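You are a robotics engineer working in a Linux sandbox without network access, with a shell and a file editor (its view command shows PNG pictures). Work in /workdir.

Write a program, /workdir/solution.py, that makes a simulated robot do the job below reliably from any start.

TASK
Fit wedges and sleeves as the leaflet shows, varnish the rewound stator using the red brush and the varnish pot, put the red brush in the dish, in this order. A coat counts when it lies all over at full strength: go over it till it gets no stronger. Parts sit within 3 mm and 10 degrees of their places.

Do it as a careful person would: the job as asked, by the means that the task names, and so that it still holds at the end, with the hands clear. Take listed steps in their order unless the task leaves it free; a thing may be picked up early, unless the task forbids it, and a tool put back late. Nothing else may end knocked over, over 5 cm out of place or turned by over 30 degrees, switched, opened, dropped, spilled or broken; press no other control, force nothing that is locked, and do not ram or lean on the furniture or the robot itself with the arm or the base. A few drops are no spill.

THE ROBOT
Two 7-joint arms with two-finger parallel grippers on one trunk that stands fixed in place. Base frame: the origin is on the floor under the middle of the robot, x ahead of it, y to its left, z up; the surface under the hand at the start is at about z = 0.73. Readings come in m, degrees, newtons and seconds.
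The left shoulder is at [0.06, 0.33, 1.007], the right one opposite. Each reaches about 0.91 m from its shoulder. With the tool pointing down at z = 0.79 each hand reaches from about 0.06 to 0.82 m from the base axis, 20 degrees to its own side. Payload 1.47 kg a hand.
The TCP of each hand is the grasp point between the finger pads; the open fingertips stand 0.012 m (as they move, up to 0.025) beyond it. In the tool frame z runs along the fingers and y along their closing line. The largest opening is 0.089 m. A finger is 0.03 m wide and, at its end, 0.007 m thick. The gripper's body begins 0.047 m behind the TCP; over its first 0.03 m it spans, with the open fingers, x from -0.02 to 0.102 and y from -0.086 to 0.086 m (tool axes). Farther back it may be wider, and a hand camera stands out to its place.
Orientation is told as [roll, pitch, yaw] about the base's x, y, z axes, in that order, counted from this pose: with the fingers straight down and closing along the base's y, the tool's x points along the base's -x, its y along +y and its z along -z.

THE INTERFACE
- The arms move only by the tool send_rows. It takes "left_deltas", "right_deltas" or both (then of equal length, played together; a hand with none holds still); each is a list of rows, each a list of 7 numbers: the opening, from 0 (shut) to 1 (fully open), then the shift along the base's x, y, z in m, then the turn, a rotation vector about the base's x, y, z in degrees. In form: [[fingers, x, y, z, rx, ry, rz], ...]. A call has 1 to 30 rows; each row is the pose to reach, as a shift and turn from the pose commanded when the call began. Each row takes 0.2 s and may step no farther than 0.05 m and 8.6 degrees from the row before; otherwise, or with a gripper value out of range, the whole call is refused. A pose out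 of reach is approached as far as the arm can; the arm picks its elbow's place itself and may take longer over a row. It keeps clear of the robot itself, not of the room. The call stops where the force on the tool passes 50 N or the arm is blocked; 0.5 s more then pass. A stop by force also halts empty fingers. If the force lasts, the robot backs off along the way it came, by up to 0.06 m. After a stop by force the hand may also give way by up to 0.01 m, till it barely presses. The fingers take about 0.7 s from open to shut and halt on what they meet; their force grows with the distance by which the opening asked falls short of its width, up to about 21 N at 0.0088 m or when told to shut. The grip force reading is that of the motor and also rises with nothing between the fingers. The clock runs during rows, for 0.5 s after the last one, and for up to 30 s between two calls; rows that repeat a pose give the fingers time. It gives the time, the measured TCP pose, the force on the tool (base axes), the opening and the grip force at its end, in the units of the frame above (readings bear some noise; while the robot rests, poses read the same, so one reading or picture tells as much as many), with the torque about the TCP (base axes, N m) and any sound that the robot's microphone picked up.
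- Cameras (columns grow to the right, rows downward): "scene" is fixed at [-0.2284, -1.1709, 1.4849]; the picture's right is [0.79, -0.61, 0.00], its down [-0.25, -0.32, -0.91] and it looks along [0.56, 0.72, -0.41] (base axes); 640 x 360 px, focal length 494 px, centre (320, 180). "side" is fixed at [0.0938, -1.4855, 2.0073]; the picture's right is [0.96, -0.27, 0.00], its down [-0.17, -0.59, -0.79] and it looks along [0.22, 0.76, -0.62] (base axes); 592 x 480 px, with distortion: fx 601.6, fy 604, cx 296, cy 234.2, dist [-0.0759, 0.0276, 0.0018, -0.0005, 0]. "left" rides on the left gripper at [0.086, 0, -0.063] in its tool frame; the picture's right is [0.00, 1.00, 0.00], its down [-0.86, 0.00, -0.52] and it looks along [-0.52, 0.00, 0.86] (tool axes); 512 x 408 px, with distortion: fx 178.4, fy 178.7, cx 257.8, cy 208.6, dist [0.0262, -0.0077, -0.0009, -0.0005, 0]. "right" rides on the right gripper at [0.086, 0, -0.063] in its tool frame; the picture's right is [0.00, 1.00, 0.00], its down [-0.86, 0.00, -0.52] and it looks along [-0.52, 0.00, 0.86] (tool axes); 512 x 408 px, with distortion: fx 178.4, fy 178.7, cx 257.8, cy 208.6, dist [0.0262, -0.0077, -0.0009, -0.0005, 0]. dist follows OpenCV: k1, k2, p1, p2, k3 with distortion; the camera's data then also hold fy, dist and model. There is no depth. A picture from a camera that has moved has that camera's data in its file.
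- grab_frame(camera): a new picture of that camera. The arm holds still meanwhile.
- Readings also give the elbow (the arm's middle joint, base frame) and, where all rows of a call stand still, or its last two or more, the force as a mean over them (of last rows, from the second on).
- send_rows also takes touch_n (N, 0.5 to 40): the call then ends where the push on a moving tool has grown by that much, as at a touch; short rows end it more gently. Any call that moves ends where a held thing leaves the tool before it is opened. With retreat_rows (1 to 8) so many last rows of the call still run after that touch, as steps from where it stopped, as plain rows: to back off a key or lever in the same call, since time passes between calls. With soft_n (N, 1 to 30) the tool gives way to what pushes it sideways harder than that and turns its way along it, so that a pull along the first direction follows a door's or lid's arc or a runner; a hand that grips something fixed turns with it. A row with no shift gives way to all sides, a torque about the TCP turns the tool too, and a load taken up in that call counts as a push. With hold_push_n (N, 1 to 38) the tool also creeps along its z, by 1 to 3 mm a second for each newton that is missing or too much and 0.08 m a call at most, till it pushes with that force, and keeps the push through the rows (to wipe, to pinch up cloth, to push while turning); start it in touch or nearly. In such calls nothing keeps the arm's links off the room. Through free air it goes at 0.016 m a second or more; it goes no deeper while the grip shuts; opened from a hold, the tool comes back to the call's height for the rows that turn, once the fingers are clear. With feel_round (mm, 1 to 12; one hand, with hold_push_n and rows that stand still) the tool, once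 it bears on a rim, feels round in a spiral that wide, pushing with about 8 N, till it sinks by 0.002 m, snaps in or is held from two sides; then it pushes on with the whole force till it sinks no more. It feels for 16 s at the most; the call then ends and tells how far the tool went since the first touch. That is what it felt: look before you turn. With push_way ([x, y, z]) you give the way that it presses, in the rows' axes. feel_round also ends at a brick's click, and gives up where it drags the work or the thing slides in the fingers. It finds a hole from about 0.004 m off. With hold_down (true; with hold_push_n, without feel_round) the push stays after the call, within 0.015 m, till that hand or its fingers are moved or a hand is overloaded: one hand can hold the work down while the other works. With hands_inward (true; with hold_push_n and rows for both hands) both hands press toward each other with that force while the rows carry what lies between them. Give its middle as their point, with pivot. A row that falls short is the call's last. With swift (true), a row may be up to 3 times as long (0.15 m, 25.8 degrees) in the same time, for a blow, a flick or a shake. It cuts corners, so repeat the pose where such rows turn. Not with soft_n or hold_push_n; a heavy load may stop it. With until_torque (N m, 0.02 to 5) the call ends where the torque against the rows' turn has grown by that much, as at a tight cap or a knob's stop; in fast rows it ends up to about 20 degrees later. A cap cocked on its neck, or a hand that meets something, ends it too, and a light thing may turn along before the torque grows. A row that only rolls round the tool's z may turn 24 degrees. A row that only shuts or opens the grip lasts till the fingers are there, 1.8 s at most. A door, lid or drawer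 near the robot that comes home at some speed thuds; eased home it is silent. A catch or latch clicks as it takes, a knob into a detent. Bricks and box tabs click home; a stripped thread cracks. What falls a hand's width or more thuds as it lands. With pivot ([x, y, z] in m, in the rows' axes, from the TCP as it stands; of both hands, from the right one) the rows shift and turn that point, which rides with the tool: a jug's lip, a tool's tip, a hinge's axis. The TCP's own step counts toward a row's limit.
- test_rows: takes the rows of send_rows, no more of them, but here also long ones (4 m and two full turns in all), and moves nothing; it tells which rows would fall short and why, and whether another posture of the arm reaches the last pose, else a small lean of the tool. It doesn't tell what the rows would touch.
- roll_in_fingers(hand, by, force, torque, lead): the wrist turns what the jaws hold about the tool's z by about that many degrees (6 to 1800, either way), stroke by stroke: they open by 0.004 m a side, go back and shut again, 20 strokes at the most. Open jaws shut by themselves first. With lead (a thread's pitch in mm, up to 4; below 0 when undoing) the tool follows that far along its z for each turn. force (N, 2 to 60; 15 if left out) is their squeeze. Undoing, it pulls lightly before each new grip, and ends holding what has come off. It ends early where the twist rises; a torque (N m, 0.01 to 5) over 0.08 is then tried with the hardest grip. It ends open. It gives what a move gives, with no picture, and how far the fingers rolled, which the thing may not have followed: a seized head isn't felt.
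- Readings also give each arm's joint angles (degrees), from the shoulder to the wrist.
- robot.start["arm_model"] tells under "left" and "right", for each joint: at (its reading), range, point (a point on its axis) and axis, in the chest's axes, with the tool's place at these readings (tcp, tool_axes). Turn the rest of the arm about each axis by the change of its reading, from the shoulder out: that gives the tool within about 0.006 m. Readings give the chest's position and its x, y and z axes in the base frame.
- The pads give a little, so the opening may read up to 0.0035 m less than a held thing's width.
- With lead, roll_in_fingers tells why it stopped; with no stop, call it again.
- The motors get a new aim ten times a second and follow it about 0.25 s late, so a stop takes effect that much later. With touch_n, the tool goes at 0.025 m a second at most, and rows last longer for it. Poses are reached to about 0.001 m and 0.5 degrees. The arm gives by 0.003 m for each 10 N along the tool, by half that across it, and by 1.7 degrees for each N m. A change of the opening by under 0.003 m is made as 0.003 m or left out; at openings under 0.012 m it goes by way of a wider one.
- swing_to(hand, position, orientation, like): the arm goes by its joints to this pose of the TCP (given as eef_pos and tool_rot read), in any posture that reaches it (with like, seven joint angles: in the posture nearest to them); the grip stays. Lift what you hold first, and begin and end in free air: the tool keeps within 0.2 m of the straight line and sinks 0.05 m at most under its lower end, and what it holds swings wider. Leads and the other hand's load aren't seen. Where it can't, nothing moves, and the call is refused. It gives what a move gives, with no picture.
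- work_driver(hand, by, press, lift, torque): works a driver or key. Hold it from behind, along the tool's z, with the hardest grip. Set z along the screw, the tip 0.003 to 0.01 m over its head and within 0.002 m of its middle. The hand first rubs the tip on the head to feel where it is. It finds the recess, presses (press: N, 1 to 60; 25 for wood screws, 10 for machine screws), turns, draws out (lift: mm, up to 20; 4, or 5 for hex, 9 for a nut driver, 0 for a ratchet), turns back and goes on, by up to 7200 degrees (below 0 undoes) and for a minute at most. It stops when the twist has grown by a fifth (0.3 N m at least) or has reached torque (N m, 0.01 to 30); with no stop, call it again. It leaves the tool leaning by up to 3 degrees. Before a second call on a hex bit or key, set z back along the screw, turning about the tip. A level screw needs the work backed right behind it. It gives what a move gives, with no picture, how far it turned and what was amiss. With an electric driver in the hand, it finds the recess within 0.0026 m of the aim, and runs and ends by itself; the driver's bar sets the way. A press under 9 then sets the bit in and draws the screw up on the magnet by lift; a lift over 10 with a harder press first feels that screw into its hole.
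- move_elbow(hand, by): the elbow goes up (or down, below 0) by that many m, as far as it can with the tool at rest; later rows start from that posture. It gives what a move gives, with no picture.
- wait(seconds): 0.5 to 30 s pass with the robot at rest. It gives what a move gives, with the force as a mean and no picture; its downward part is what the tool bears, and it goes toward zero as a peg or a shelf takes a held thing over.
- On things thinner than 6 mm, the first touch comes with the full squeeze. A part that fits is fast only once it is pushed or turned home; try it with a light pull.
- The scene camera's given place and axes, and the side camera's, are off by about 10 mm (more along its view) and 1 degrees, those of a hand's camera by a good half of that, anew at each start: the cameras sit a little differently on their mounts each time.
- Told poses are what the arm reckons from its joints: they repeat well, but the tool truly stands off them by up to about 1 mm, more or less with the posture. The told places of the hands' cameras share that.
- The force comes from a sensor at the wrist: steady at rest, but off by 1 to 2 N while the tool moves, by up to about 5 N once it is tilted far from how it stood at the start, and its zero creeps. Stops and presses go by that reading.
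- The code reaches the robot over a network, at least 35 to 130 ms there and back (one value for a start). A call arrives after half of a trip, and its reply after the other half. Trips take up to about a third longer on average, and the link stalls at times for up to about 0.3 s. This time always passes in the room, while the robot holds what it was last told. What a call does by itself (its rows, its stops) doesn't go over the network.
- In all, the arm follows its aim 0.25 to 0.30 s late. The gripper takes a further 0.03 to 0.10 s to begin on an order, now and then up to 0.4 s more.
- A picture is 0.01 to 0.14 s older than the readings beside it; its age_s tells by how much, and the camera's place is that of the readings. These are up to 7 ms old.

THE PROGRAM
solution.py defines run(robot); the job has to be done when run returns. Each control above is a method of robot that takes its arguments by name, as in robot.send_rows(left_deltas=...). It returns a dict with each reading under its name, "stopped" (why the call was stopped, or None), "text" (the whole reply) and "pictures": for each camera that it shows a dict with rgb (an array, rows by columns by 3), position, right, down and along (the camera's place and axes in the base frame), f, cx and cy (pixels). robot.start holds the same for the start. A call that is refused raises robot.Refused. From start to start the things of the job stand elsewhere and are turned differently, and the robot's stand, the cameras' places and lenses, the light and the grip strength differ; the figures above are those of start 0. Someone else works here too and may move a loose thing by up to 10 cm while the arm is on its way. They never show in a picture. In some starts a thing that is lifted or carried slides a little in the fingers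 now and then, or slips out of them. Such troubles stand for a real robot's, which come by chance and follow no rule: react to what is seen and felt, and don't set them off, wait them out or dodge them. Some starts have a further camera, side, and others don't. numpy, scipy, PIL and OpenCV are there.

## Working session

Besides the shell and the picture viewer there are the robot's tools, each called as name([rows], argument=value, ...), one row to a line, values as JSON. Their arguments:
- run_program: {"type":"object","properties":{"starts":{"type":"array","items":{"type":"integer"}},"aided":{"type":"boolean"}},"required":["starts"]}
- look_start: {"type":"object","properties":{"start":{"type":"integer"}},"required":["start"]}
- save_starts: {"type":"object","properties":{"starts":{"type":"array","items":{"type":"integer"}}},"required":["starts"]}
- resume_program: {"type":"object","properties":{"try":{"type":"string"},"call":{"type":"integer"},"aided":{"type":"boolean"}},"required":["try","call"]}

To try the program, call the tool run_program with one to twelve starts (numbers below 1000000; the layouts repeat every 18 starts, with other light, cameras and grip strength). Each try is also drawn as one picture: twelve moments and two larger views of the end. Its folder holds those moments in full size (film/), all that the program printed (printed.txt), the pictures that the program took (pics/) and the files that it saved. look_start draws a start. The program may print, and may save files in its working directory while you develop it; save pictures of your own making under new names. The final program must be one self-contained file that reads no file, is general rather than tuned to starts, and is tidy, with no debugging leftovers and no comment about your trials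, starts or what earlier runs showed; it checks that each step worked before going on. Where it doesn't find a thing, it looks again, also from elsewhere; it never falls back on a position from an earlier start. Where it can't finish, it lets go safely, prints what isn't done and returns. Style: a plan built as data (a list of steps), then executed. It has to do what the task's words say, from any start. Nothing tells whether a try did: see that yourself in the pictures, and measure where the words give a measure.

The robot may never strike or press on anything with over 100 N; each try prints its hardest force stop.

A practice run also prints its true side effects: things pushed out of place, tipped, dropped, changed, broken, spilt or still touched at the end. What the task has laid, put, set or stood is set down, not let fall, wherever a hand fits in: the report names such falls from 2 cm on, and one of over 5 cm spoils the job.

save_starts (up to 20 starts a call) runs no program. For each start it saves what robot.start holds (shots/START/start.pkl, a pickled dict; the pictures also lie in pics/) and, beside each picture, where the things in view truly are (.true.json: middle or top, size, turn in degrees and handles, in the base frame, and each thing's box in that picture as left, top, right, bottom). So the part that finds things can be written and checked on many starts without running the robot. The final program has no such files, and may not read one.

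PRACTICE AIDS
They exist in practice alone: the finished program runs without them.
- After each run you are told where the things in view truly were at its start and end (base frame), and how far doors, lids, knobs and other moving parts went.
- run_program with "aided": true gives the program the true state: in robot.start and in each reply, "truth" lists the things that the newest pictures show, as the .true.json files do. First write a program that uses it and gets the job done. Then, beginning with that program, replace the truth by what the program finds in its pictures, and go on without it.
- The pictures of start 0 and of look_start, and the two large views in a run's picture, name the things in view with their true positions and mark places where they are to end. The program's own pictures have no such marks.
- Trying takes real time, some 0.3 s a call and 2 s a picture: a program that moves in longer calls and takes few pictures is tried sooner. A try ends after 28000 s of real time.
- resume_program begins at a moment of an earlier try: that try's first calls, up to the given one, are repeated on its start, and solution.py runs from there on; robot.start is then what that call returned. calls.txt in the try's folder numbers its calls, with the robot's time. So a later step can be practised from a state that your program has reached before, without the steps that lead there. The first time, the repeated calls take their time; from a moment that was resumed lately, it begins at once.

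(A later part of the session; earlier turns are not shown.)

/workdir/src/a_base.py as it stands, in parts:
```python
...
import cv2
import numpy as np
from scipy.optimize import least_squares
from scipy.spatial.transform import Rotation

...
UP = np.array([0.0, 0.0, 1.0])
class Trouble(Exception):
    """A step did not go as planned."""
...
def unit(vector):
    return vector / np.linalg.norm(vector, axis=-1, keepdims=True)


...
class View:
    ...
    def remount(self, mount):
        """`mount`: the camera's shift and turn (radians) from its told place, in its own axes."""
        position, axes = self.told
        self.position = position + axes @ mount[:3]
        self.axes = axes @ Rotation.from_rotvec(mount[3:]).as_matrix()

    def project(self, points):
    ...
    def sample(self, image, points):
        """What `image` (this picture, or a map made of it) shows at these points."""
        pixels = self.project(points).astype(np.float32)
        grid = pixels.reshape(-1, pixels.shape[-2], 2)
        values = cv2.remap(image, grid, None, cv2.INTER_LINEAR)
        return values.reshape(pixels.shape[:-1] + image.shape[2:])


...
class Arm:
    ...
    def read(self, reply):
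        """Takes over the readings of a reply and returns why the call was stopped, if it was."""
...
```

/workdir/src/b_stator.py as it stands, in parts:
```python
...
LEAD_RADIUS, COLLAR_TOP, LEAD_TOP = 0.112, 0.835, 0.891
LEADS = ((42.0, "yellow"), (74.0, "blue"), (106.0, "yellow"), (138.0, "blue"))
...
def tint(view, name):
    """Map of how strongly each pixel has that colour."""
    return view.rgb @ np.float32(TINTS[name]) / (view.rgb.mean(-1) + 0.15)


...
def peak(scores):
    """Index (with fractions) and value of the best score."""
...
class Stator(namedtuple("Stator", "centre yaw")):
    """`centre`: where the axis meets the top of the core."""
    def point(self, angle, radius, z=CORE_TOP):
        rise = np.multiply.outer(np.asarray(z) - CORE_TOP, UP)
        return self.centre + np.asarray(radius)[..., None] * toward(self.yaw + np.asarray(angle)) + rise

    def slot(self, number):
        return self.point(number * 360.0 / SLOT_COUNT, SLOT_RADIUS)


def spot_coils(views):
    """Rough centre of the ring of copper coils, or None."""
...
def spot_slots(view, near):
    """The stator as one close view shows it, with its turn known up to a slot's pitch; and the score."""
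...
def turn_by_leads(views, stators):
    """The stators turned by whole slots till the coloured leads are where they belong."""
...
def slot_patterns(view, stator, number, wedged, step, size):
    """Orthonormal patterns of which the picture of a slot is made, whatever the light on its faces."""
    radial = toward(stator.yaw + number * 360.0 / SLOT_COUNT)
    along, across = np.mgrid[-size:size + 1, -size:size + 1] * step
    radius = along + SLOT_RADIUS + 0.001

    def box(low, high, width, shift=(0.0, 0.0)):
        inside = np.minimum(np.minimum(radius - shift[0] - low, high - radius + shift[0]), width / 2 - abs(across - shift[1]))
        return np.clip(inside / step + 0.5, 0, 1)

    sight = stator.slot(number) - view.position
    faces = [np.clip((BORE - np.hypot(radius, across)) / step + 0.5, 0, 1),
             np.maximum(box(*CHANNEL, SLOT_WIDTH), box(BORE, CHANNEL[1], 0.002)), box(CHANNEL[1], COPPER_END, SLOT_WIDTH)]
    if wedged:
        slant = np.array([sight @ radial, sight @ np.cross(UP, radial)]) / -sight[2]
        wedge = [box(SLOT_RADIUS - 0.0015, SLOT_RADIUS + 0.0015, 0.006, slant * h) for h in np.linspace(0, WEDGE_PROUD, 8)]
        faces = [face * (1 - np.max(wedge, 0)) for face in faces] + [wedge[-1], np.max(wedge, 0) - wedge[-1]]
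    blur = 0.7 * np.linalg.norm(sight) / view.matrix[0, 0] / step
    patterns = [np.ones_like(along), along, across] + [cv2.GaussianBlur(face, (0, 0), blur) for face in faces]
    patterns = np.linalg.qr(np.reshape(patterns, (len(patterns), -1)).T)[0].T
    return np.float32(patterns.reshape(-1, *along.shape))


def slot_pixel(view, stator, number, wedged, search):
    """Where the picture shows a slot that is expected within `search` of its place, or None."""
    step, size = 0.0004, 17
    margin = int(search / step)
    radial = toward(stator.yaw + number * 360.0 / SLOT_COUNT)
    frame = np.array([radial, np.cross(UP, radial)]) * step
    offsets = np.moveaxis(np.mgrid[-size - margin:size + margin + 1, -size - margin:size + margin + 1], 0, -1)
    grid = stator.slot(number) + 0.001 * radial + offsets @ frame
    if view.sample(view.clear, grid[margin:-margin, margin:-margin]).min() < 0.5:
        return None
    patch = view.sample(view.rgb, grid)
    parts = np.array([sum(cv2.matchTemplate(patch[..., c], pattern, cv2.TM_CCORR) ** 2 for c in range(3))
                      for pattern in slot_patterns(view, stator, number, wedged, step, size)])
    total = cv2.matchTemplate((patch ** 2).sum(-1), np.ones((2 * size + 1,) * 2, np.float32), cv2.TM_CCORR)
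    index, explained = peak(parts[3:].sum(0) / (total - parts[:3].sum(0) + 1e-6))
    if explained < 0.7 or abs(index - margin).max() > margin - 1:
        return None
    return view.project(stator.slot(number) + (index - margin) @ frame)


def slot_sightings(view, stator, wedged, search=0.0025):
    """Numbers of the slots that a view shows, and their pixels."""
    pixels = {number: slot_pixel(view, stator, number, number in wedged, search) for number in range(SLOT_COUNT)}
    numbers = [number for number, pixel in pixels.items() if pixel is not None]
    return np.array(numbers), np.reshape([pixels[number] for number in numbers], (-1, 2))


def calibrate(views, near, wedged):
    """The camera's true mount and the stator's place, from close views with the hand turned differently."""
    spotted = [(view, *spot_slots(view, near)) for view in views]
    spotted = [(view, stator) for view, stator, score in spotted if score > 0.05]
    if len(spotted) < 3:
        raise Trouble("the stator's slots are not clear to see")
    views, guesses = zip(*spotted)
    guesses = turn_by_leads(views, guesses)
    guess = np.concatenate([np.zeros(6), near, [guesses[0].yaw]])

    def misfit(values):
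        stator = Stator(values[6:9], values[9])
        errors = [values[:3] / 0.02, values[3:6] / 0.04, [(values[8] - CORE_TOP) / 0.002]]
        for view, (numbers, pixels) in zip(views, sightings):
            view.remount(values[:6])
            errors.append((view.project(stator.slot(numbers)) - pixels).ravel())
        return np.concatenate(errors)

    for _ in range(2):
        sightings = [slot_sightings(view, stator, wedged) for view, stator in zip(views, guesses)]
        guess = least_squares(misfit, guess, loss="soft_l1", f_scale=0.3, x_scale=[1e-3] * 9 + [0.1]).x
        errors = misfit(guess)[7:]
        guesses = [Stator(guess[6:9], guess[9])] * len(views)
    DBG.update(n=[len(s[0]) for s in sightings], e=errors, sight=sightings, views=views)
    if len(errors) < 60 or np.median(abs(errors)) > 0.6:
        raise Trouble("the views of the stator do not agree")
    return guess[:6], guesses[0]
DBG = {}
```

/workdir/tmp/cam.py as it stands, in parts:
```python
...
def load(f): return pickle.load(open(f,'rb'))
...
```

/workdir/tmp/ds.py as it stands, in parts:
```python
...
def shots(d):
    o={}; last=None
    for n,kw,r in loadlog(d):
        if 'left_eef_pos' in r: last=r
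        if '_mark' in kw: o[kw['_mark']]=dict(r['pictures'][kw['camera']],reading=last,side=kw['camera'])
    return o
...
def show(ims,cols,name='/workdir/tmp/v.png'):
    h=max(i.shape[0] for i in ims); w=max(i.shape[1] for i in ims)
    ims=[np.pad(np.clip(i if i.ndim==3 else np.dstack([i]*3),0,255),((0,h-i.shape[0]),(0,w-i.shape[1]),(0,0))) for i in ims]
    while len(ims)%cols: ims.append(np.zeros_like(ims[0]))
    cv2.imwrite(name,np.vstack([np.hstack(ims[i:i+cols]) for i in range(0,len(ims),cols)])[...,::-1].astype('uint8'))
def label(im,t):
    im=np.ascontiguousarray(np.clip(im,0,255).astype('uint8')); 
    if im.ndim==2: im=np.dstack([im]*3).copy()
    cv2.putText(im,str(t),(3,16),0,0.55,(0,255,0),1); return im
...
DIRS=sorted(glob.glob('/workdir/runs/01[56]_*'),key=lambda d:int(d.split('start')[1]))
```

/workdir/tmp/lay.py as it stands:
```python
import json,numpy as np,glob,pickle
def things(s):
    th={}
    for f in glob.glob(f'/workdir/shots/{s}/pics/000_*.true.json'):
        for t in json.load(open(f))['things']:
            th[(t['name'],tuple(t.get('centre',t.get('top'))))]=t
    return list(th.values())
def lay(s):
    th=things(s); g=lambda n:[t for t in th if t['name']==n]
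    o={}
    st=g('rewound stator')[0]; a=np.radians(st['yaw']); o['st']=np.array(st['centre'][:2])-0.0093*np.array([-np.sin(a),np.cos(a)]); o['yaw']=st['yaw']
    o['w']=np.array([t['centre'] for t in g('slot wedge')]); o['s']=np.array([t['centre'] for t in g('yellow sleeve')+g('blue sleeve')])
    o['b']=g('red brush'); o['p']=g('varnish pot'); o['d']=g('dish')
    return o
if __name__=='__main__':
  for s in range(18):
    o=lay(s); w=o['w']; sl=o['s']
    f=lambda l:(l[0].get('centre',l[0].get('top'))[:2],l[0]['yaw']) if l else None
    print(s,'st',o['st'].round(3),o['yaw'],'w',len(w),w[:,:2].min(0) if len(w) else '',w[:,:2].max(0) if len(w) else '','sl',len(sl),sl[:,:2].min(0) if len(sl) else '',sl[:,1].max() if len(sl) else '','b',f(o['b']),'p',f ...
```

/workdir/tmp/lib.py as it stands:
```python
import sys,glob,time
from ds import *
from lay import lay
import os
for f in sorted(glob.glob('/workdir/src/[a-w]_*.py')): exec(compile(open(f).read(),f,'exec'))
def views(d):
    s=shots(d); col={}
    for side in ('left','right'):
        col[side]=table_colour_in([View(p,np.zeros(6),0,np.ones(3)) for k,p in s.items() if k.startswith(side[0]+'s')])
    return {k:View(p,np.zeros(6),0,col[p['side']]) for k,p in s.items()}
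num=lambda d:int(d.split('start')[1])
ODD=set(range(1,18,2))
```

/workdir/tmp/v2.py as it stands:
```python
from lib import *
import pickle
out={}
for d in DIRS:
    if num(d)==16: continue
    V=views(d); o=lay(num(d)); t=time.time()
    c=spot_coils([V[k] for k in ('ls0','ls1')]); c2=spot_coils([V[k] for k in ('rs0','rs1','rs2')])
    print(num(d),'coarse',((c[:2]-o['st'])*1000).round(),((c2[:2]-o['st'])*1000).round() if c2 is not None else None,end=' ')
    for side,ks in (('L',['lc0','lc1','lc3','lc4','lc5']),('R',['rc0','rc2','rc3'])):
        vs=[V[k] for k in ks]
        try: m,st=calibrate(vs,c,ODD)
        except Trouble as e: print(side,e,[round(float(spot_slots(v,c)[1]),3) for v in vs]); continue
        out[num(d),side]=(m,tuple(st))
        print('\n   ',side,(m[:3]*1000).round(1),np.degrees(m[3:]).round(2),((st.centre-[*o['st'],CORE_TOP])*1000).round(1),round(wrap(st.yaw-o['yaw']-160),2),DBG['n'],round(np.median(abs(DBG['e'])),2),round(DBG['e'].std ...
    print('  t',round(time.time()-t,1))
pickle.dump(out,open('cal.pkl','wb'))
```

```bash
cd /workdir/tmp; cat > v3.py <<'E'
from lib import *
import cProfile,pstats
d='/workdir/runs/016_start13'
V=views(d); o=lay(num(d))
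c=spot_coils([V[k] for k in ('ls0','ls1')])
vs=[V[k] for k in ['lc0','lc1','lc3','lc4','lc5']]
g=[spot_slots(v,c)[0] for v in vs]; print(g); g=turn_by_leads(vs,g); print([x.yaw for x in g],o['yaw'])
pr=cProfile.Profile(); pr.enable()
try: calibrate(vs,c,ODD)
except Trouble: pass
pr.disable(); print(DBG['n'],np.median(abs(DBG['e'])))
pstats.Stats(pr).sort_stats('tottime').print_stats(6)
E
python v3.py
```

```text
[Stator(centre=array([ 0.51501197, -0.00672222,  0.8195    ]), yaw=np.float32(5.8205028)), Stator(centre=array([ 0.51817291, -0.00668166,  0.8195    ]), yaw=np.float32(5.998254)), Stator(centre=array([ 0.51890365, -0.00354726,  0.8195    ]), yaw=np.float32(5.7809772)), Stator(centre=array([ 0.51883459, -0.0010161 ,  0.8195    ]), yaw=np.float32(5.9668007)), Stator(centre=array([ 0.51537442, -0.00096956,  0.8195    ]), yaw=np.float32(5.811514))]
[np.float64(265.8205032348633), np.float64(265.998254776001), np.float64(265.7809772491455), np.float64(265.96680068969727), np.float64(265.81151390075684)] -95.0
[6, 4, 0, 0, 0] 0.050530086766443105
         167098 function calls (167035 primitive calls) in 10.686 seconds

   Ordered by: internal time
   List reduced from 288 to 6 due to restriction <6>

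   ncalls  tottime  percall  cumtime  percall filename:lineno(function)
     3975    9.430    0.002    9.430    0.002 {matchTemplate}
     1255    0.190    0.000    0.257    0.000 /workdir/src/a_base.py:124(project)
     1432    0.167    0.000    0.167    0.000 {method 'reduce' of 'numpy.ufunc' objects}
     5040    0.083    0.000    8.854    0.002 /workdir/src/b_stator.py:155(<genexpr>)
      180    0.063    0.000    9.961    0.055 /workdir/src/b_stator.py:144(slot_pixel)
      720    0.055    0.000    0.055    0.000 {GaussianBlur}
```

```bash
cd /workdir; python - <<'E'
import re
s=open('src/b_stator.py').read()
a=s.index("    patch = view.sample(view.rgb, grid)\n"); b=s.index("    if explained < 0.7")
s=s[:a]+'''    windows = sliding_window_view(view.sample(view.rgb, grid), (2 * size + 1,) * 2, (0, 1))
    windows = windows.reshape(*windows.shape[:3], -1)
    parts = ((windows @ slot_patterns(view, stator, number, wedged, step, size)) ** 2).sum(2)
    index, explained = peak(parts[..., 3:].sum(-1) / ((windows ** 2).sum((2, 3)) - parts[..., :3].sum(-1) + 1e-6))
'''+s[b:]
s=s.replace('''    patterns = np.linalg.qr(np.reshape(patterns, (len(patterns), -1)).T)[0].T
    return np.float32(patterns.reshape(-1, *along.shape))
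''','''    return np.float32(np.linalg.qr(np.reshape(patterns, (len(patterns), -1)).T)[0])
''')
a=s.index("    guess = np.concatenate([np.zeros(6), near"); b=s.index("DBG = {}")
s=s[:a]+'''    # Unknowns: the mount, the stator's centre and turn, and how far each view stands off its told place.
    expected = np.concatenate([np.zeros(6), near, [guesses[0].yaw], np.zeros(3 * len(views))])
    spread = np.array([0.005] * 3 + [0.008] * 3 + [0.05, 0.05, 0.001, 5.0] + [0.0004] * 3 * len(views))

    def misfit(change):
        values = expected + change * spread
        errors = [change]
        for view, (numbers, pixels), shift in zip(views, sightings, values[10:].reshape(-1, 3)):
            view.remount(values[:6])
            errors.append((view.project(Stator(values[6:9] + shift, values[9]).slot(numbers)) - pixels).ravel() / 0.3)
        return np.concatenate(errors)

    change = np.zeros(len(expected))
    for loss in ("linear", "soft_l1"):
        sightings = [slot_sightings(view, stator, wedged) for view, stator in zip(views, guesses)]
        change = least_squares(misfit, change, loss=loss, f_scale=1.5).x
        errors, values = misfit(change)[len(change):], expected + change * spread
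        guesses = [Stator(values[6:9] + shift, values[9]) for shift in values[10:].reshape(-1, 3)]
    DBG.update(n=[len(s[0]) for s in sightings], e=errors*.3, sight=sightings, views=views, sh=values[10:])
    if len(errors) < 60 or np.median(abs(errors)) > 1.5 or abs(change).max() > 6:
        raise Trouble("the views of the stator do not agree")
    return values[:6], Stator(values[6:9], values[9])
'''+s[b:]
open('src/b_stator.py','w').write(s)
s=open('src/a_base.py').read()
s=s.replace("import numpy as np\n","import numpy as np\nfrom numpy.lib.stride_tricks import sliding_window_view\n")
open('src/a_base.py','w').write(s)
E
cd tmp; sed -i "s/-o\['yaw'\]-160/-o['yaw']/; s/round(DBG\['e'\].std(),2),/round(DBG['e'].std(),2),round(abs(DBG['sh']).max()*1000,1),/" v2.py; python v2.py
```

```text
0 coarse [ 1. -4.] [ 4. -9.] 
    L [3.6 4.1 2.1] [0.26 0.13 0.  ] [ 0.5 -0.3  0.5] -0.08 [13, 18, 13, 18, 18] 0.08 0.17 0.3
    R [ 1.6  0.9 -8.2] [ 0.21 -0.3  -0.01] [-1.   0.2  0.3] -0.36 [18, 17, 18] 0.11 0.27 0.5  t 3.3
1 coarse [-2. -2.] [-2. -8.] 
    L [4.  4.4 0.9] [ 0.07 -0.17 -0.14] [0.9 0.7 0.9] 0.29 [14, 18, 14, 18, 18] 0.08 0.17 0.2
    R [ 2.5 -0.2 -6. ] [ 0.09 -0.13 -0.04] [-0.6  0.9 -0.2] 0.62 [18, 14, 17] 0.07 0.11 0.1  t 3.4
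2 coarse [-2. -2.] None 
    L [-0.   4.6 -5.1] [ 0.72 -0.09 -0.09] [0.4 1.3 0.9] -0.53 [16, 18, 14, 18, 18] 0.1 0.22 0.2
    R [1.  2.1 0.8] [-0.07  0.38  0.26] [-0.7  0.6  0.3] 0.11 [18, 18, 17] 0.1 0.17 0.3  t 3.3
3 coarse [-5.  2.] None 
    L [-4.5  1.1 -6.3] [-0.03 -0.25 -0.09] [0.5 1.8 1. ] -0.17 [16, 18, 15, 18, 15] 0.08 0.16 0.3R the views of the stator do not agree [0.19, 0.208, 0.191]
  t 3.1
5 coarse [1. 1.] [ 1. -5.] 
    L [-1.  -4.1  3. ] [ 0.17  0.14 -0.04] [0.4 0.  0.5] -0.63 [15, 18, 13, 17, 17] 0.06 0.11 0.4
    R [-1.1  6.2 -4.5] [-0.09 -0.17 -0.07] [-0.9 -0.   0.2] -0.54 [18, 17, 18] 0.07 0.22 0.2  t 2.9
6 coarse [-2.  4.] [  2. -17.] 
    L [-1.6  2.  -8.7] [0.09 0.   0.  ] [1.8 0.2 0.6] -0.58 [13, 18, 14, 18, 18] 0.07 0.11 0.3R the views of the stator do not agree [0.155, 0.146, 0.151]
  t 2.9
7 coarse [-0. -0.] None 
    L [-2.9  1.1 -6.1] [0.03 0.42 0.13] [0.7 0.4 0.7] -0.9 [13, 18, 14, 18, 17] 0.08 0.17 0.3
    R [ 9.6  7.1 -7.6] [-0.02 -0.06 -0.02] [-0.7  1.   0.2] -0.41 [18, 13, 17] 0.06 0.09 0.3  t 3.4
8 coarse [-5. -4.] [-5. -6.] L the views of the stator do not agree [0.189, 0.189, 0.189, 0.193, 0.189]

    R [ 5.6 -0.4 -0.6] [0.04 0.21 0.05] [ 1.3 -0.4  0.3] 0.25 [18, 11, 17] 0.08 0.17 0.1  t 3.3
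9 coarse [1. 1.] [-3. -4.] 
    L [ 0.1 -3.8  2.9] [ 0.22  0.33 -0.02] [-1.5 -0.2  0.3] -0.39 [14, 18, 13, 18, 18] 0.08 0.13 0.4
    R [-0.3 -0.4 -0.4] [-0.01 -0.18 -0.04] [-0.7 -0.6  0.1] -0.23 [18, 16, 18] 0.09 0.13 0.1  t 2.8
11 coarse [-0. -5.] [-4.  1.] 
    L [0.3 3.3 3.6] [ 0.07  0.29 -0.16] [ 1.1 -0.1  0.5] 0.01 [11, 18, 16, 17, 12] 0.09 0.12 0.3
    R [1.4 2.1 4.5] [-0.   -0.18  0.03] [0.4 2.1 0.6] 0.79 [18, 17, 17] 0.07 0.12 0.5  t 3.0
12 coarse [-3.  5.] [  3. -13.] 
    L [-5.9 -3.5 10.1] [ 0.54 -0.21 -0.18] [ 1.8 -1.5 -0. ] -0.52 [14, 18, 12, 18, 17] 0.1 0.19 0.4
    R [ 1.2  2.5 -9.6] [-0.13  0.19  0.08] [ 1.2 -2.   0. ] 0.05 [18, 15, 17] 0.12 0.31 0.2  t 3.5
13 coarse [-1. -3.] [ -1. -11.] L the views of the stator do not agree [0.191, 0.195, 0.19, 0.185, 0.197]
R the views of the stator do not agree [0.203, 0.199, 0.197]
  t 4.3
17 coarse [-2. -0.] [-2. -2.] 
    L [-1.8 -1.7  2.1] [-0.19  0.04  0.25] [ 0.3 -1.6 -0.2] 0.51 [15, 18, 15, 18, 18] 0.07 0.11 0.3
    R [-1.7  5.4 -1.9] [-0.15  0.22  0.07] [ 0.3 -0.1  0.2] 0.55 [18, 17, 18] 0.06 0.09 0.2  t 3.4
```

```bash
cd /workdir/tmp; cat > v3.py <<'E'
from lib import *
d='/workdir/runs/016_start13'
V=views(d); o=lay(num(d))
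c=spot_coils([V[k] for k in ('ls0','ls1')])
vs=[V[k] for k in ['lc0','lc1','lc3','lc4','lc5']]
g=[spot_slots(v,c)[0] for v in vs]; g=turn_by_leads(vs,g)
ims=[]
for v,st in zip(vs,g):
    n,px=slot_sightings(v,st,ODD); print(n)
    a=np.arange(-12,248,0.17); r=np.arange(0.040,0.066,0.00016)
    im=v.sample(v.rgb,st.point(a[None,:],r[:,None]))*170
    for k in range(13): cv2.drawMarker(im,(int((k*20+12)/.17),int((SLOT_RADIUS-.04)/.00016)),(0,255,0))
    ims.append(im)
show(ims,1)
E
python v3.py
```

```text
[]
[]
[]
[]
[]
```

View /workdir/tmp/v.png

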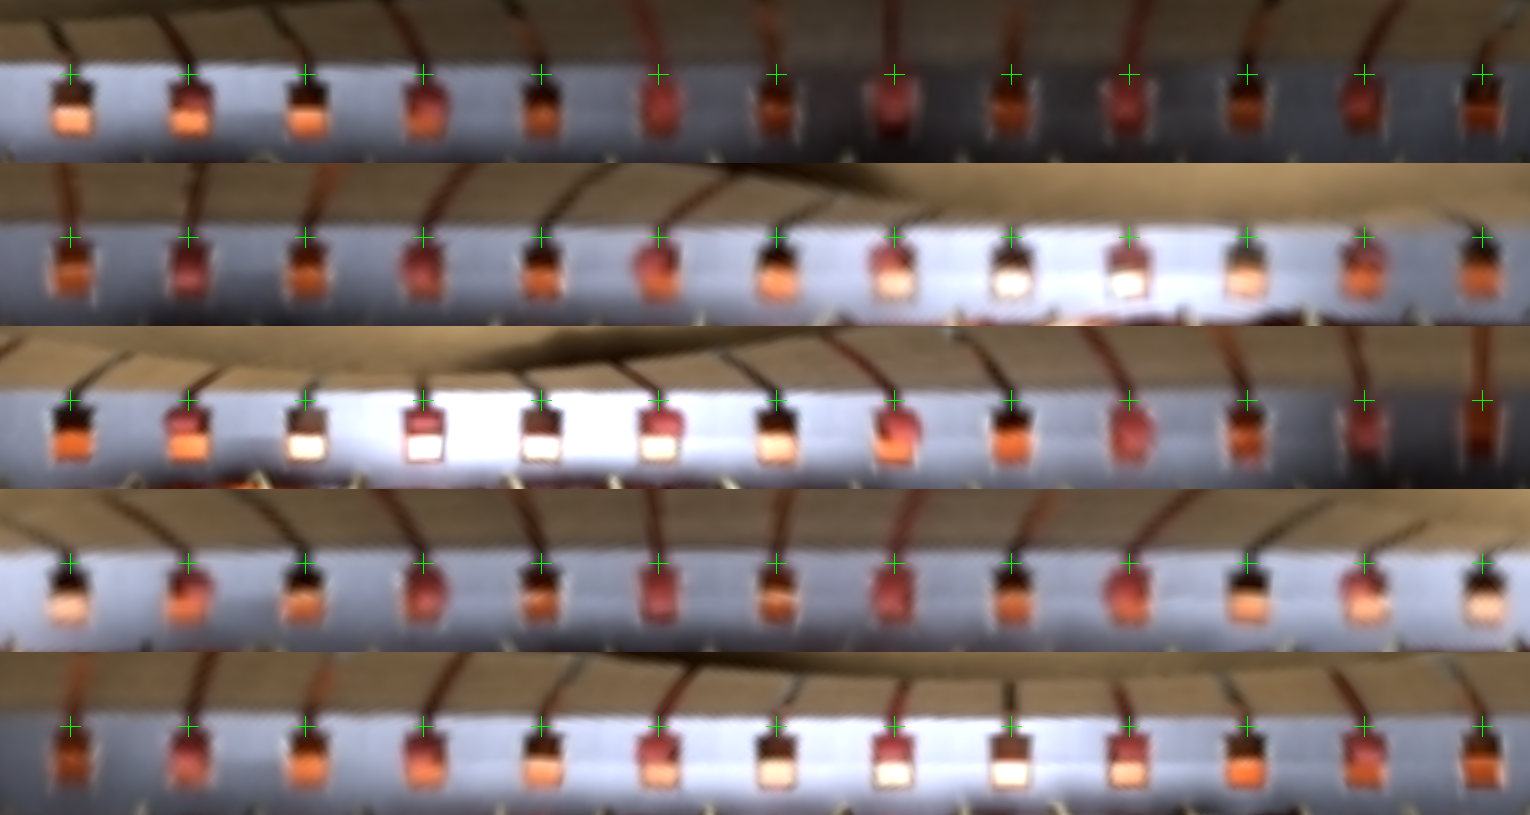

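```bash
cd /workdir; python - <<'E'
s=open('src/b_stator.py').read()
s=s.replace('''    for loss in ("linear", "soft_l1"):
        sightings = [slot_sightings(view, stator, wedged) for''','''    for search, loss in ((0.006, "soft_l1"), (0.002, "soft_l1")):
        sightings = [slot_sightings(view, stator, wedged, search) for''')
s=s.replace("[0.005] * 3 + [0.008] * 3","[0.005, 0.005, 0.009] + [0.008] * 3")
s=s.replace('''for search, loss in ((0.006, "soft_l1"), (0.002, "soft_l1")):''','for search in (0.006, 0.002):').replace('loss=loss','loss="soft_l1"')
open('src/b_stator.py','w').write(s)
E
cd tmp; python v2.py
```

```text
0 coarse [ 1. -4.] [ 4. -9.] 
    L [3.7 3.9 2.1] [ 0.21  0.12 -0.  ] [ 0.5 -0.3  0.4] -0.07 [13, 18, 13, 18, 17] 0.08 0.13 0.3
    R [ 1.7  0.4 -8.5] [ 0.08 -0.33 -0.03] [-1.   0.2  0.4] -0.35 [18, 16, 18] 0.1 0.22 0.4  t 6.9
1 coarse [-2. -2.] [-2. -8.] 
    L [4.  4.4 0.9] [ 0.08 -0.17 -0.14] [0.9 0.7 0.9] 0.29 [14, 18, 14, 18, 18] 0.08 0.17 0.2
    R [ 2.5 -0.2 -6.2] [ 0.08 -0.13 -0.04] [-0.6  0.9 -0.1] 0.62 [18, 14, 17] 0.07 0.11 0.1  t 5.4
2 coarse [-2. -2.] None 
    L [-0.   4.6 -5.2] [ 0.71 -0.08 -0.09] [0.4 1.3 0.9] -0.53 [16, 18, 14, 18, 18] 0.1 0.22 0.2
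    R [1.  2.1 0.8] [-0.07  0.38  0.26] [-0.7  0.6  0.2] 0.11 [18, 18, 17] 0.1 0.17 0.3  t 5.7
3 coarse [-5.  2.] None 
    L [-4.5  1.1 -6.4] [-0.04 -0.25 -0.09] [0.5 1.8 1. ] -0.17 [16, 18, 15, 18, 16] 0.08 0.16 0.3
    R [ -0.1  -1.8 -14.1] [0.14 0.11 0.1 ] [0.3 0.7 0.2] -0.07 [16, 18, 17] 0.07 0.12 0.2  t 4.8
5 coarse [1. 1.] [ 1. -5.] 
    L [-1.  -4.   3.1] [ 0.17  0.14 -0.05] [0.4 0.  0.4] -0.63 [15, 18, 13, 17, 17] 0.06 0.11 0.4
    R [-1.1  5.8 -4.7] [-0.19 -0.17 -0.07] [-0.9 -0.   0.2] -0.54 [18, 16, 18] 0.08 0.13 0.2  t 5.3
6 coarse [-2.  4.] [  2. -17.] 
    L [-1.7  2.  -8.8] [0.1  0.02 0.05] [1.8 0.2 0.6] -0.61 [14, 18, 13, 18, 18] 0.07 0.11 0.3
    R [ -2.    1.9 -12.7] [-0.13 -0.02 -0.03] [ 0.1 -0.   0.2] 0.01 [18, 18, 18] 0.09 0.16 0.2  t 5.1
7 coarse [-0. -0.] None 
    L [-2.7  0.7 -6.3] [-0.11  0.39  0.06] [0.7 0.4 0.6] -0.85 [13, 18, 14, 18, 17] 0.08 0.12 0.3
    R [ 9.7  7.1 -7.7] [-0.05 -0.07 -0.02] [-0.7  1.   0.3] -0.41 [18, 13, 17] 0.06 0.09 0.3  t 4.7
8 coarse [-5. -4.] [-5. -6.] 
    L [-0.4 -2.5 16.9] [-0.02 -0.3  -0.  ] [-0.4 -1.4  0.6] 0.35 [14, 17, 11, 18, 16] 0.09 0.17 0.3
    R [ 5.6 -0.4 -0.7] [0.04 0.21 0.05] [ 1.3 -0.4  0.3] 0.25 [18, 11, 17] 0.08 0.17 0.1  t 4.8
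9 coarse [1. 1.] [-3. -4.] 
    L [ 0.1 -3.8  2.9] [ 0.22  0.33 -0.03] [-1.5 -0.2  0.3] -0.39 [14, 18, 13, 18, 18] 0.08 0.13 0.4
    R [-0.3 -0.4 -0.4] [-0.01 -0.18 -0.04] [-0.7 -0.6  0.1] -0.23 [18, 16, 18] 0.09 0.13 0.1  t 4.5
11 coarse [-0. -5.] [-4.  1.] 
    L [0.3 3.2 3.7] [ 0.06  0.29 -0.16] [ 1.1 -0.1  0.5] 0.01 [11, 18, 16, 17, 12] 0.09 0.12 0.3
    R [1.4 2.1 4.6] [ 0.   -0.18  0.02] [0.4 2.1 0.5] 0.79 [18, 17, 17] 0.07 0.12 0.5  t 5.1
12 coarse [-3.  5.] [  3. -13.] 
    L [-5.9 -3.3 10.3] [ 0.64 -0.21 -0.15] [ 1.8 -1.5  0. ] -0.56 [14, 18, 13, 18, 17] 0.11 0.22 0.4
    R [ 1.8  3.1 -9.8] [0.   0.03 0.05] [ 1.3 -2.   0.1] 0.02 [18, 16, 16] 0.11 0.2 0.2  t 5.0
13 coarse [-1. -3.] [ -1. -11.] 
    L [-0.5 -1.7 10.6] [-0.17  0.59  0.31] [-0.6  1.5  0.5] 0.77 [14, 18, 14, 18, 17] 0.07 0.16 0.3
    R [  2.9   3.5 -10.3] [0.07 0.1  0.05] [-1.1  0.3  0. ] 0.61 [18, 17, 18] 0.06 0.1 0.2  t 5.3
17 coarse [-2. -0.] [-2. -2.] 
    L [-1.8 -1.7  2.1] [-0.19  0.04  0.25] [ 0.3 -1.6 -0.2] 0.51 [15, 18, 15, 18, 18] 0.07 0.12 0.3
    R [-1.7  5.4 -1.9] [-0.15  0.22  0.07] [ 0.3 -0.1  0.3] 0.55 [18, 17, 18] 0.06 0.09 0.2  t 5.7
```

```bash
cd /workdir/tmp
cat >> lib.py <<'E'
import pickle
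def calviews(d):
    V=views(d); cal=pickle.load(open('/workdir/tmp/cal.pkl','rb')); n=num(d)
    for k,v in V.items(): v.remount(cal[n,k[0].upper()][0])
    return V,Stator(*cal[n,'L'][1]),Stator(*cal[n,'R'][1])
GOOD=[d for d in DIRS if num(d)!=16]
E
cat > v4.py <<'E'
from lib import *
from lay import things
ims=[]
for d in GOOD[:7]:
    V,st,_=calviews(d); row=[]
    for a,c in LEADS:
        for k in ('lc0','lc1','lc4','lc5'):
            v=V[k]; p=st.point(a,LEAD_RADIUS,0.86); side=unit(np.cross(p-v.position,UP))
            G=p+np.arange(0.045,-0.045,-0.0006)[:,None,None]*UP+np.arange(-0.012,0.0121,0.0003)[None,:,None]*side
            im=v.sample(v.rgb,G)*150; im[::4,40]=(0,255,0); im[int(.014/.0006),::4]=(0,255,0); im[int(.07/.0006),::4]=(0,255,0)
            row.append(im)
    ims.append(np.hstack(row))
show(ims,1)
print(set(t['name'] for t in things(0)+things(5)))
for s in (3,11,17,0,1):
    print(s,[t for t in things(s) if 'leaf' in t['name']][:1])
E
python v4.py
```

```text
{'varnish pot', 'slot wedge', 'dish', 'blue sleeve', 'yellow sleeve', 'red brush', 'rewound stator'}
3 []
11 []
17 []
0 []
1 []
```

View /workdir/tmp/v.png

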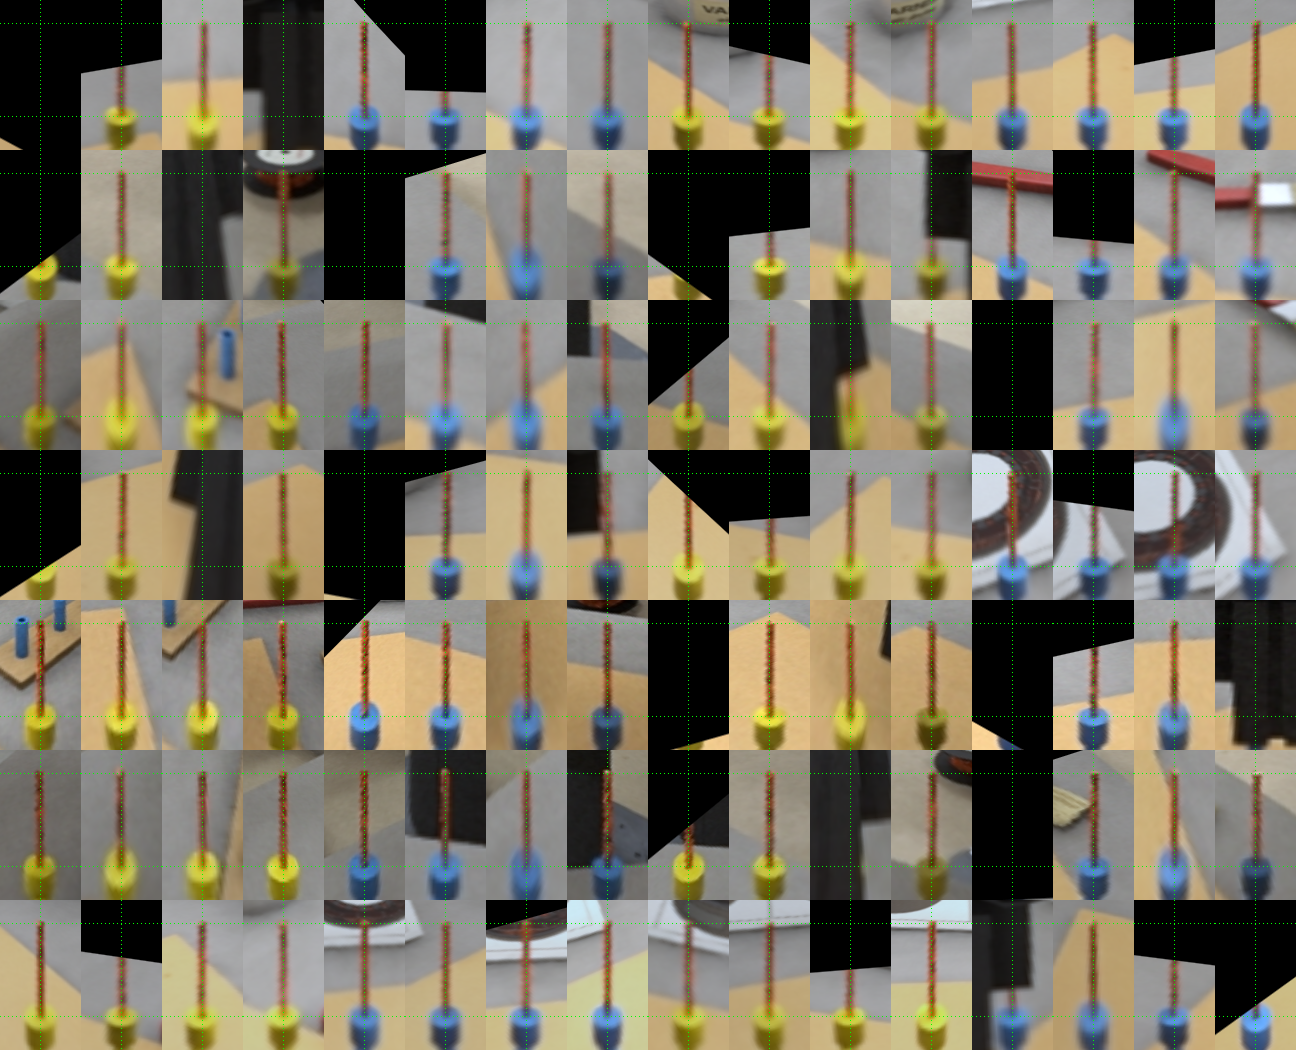

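```bash
cd /workdir/tmp; cat > v5.py <<'E'
from lib import *
ims=[]
for n in (3,11,17):
    d=[d for d in GOOD if num(d)==n][0]; s=shots(d)
    sc=cv2.imread(f'../shots/{n}/pics/000_scene.png')[...,::-1]
    ims+= [label(cv2.resize(sc[60:264,200:456],None,fx=2,fy=2),n),s['ls1']['rgb'],s['ls2']['rgb']]
show(ims,3)
E
python v5.py
```

```text
(no output)
```

View /workdir/tmp/v.png

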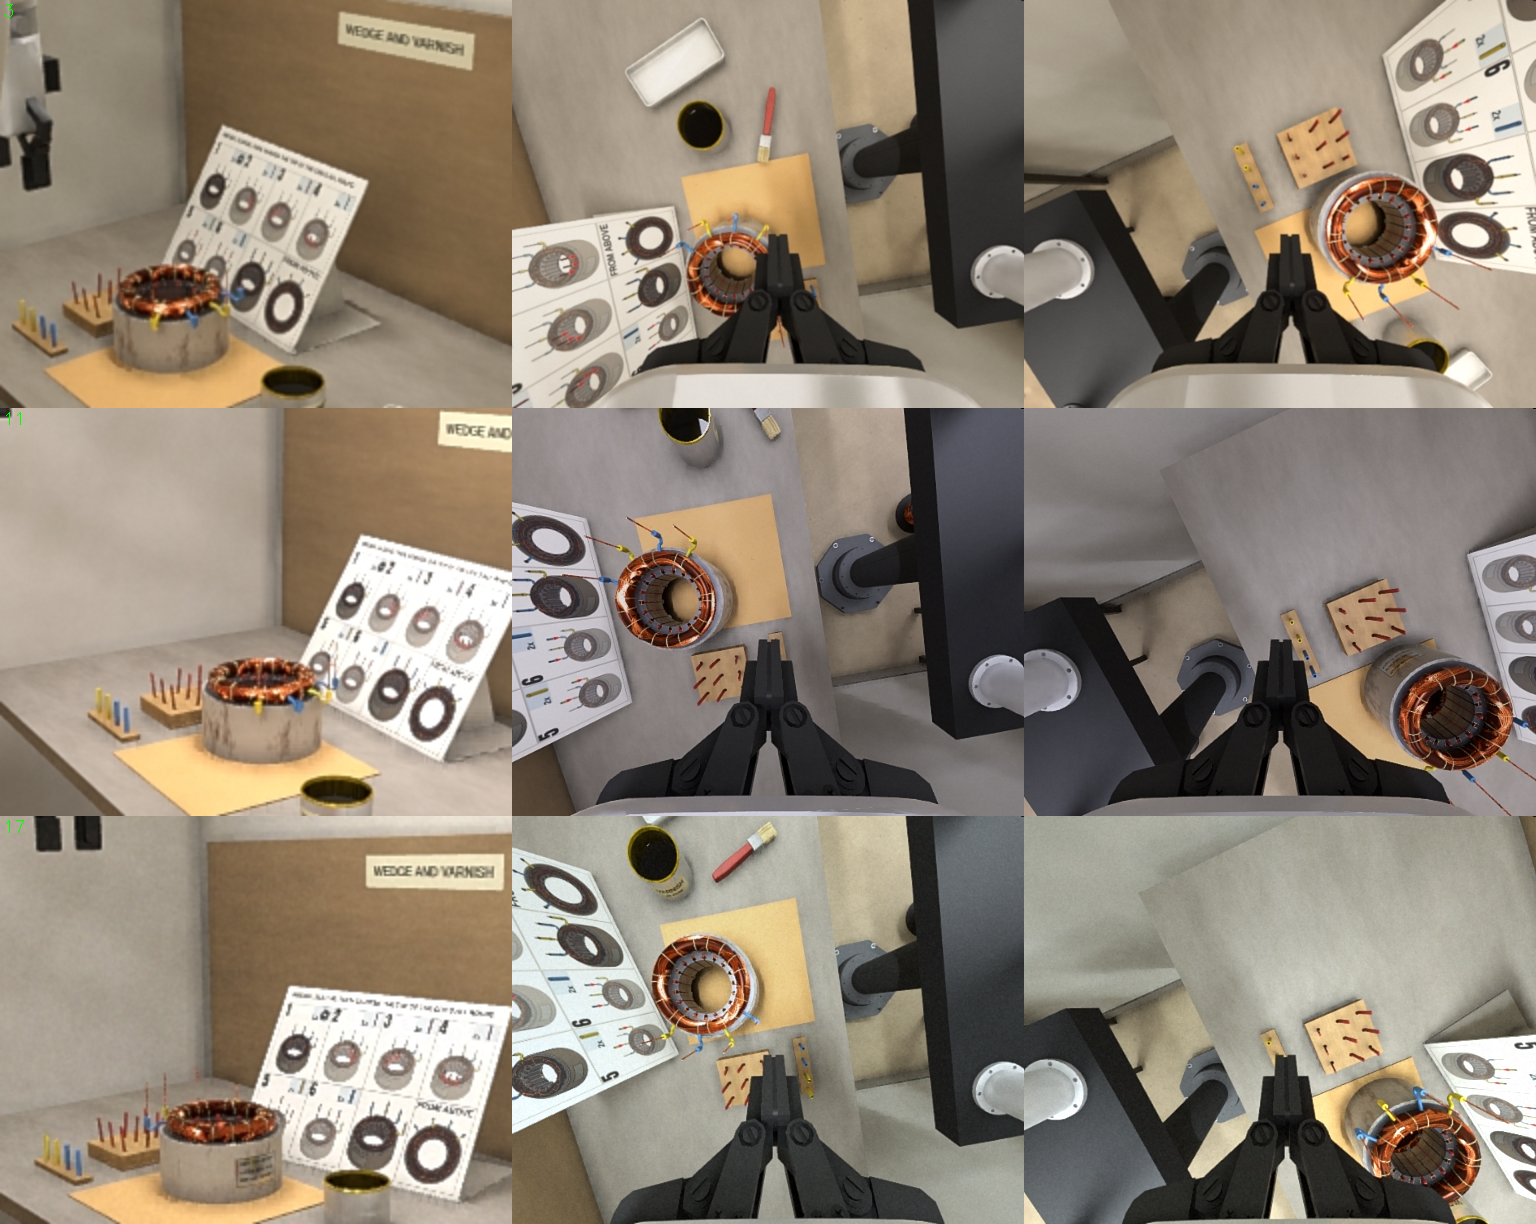

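```bash
cd /workdir/tmp; cat > v6.py <<'E'
from lib import *
ims=[]
for n in (0,3,8,17):
    d=[d for d in GOOD if num(d)==n][0]; V,st,_=calviews(d)
    for k in ('lr1','lr2'):
        v=V[k]; c=(slice(20,260),slice(140,400))
        ims+=[label(v.rgb[c]*150,f'{n}{k}')]+[np.clip(tint(v,t)[c]*200+40,0,255) for t in ('red','yellow')]
show(ims,6)
E
python v6.py
```

```text
(no output)
```

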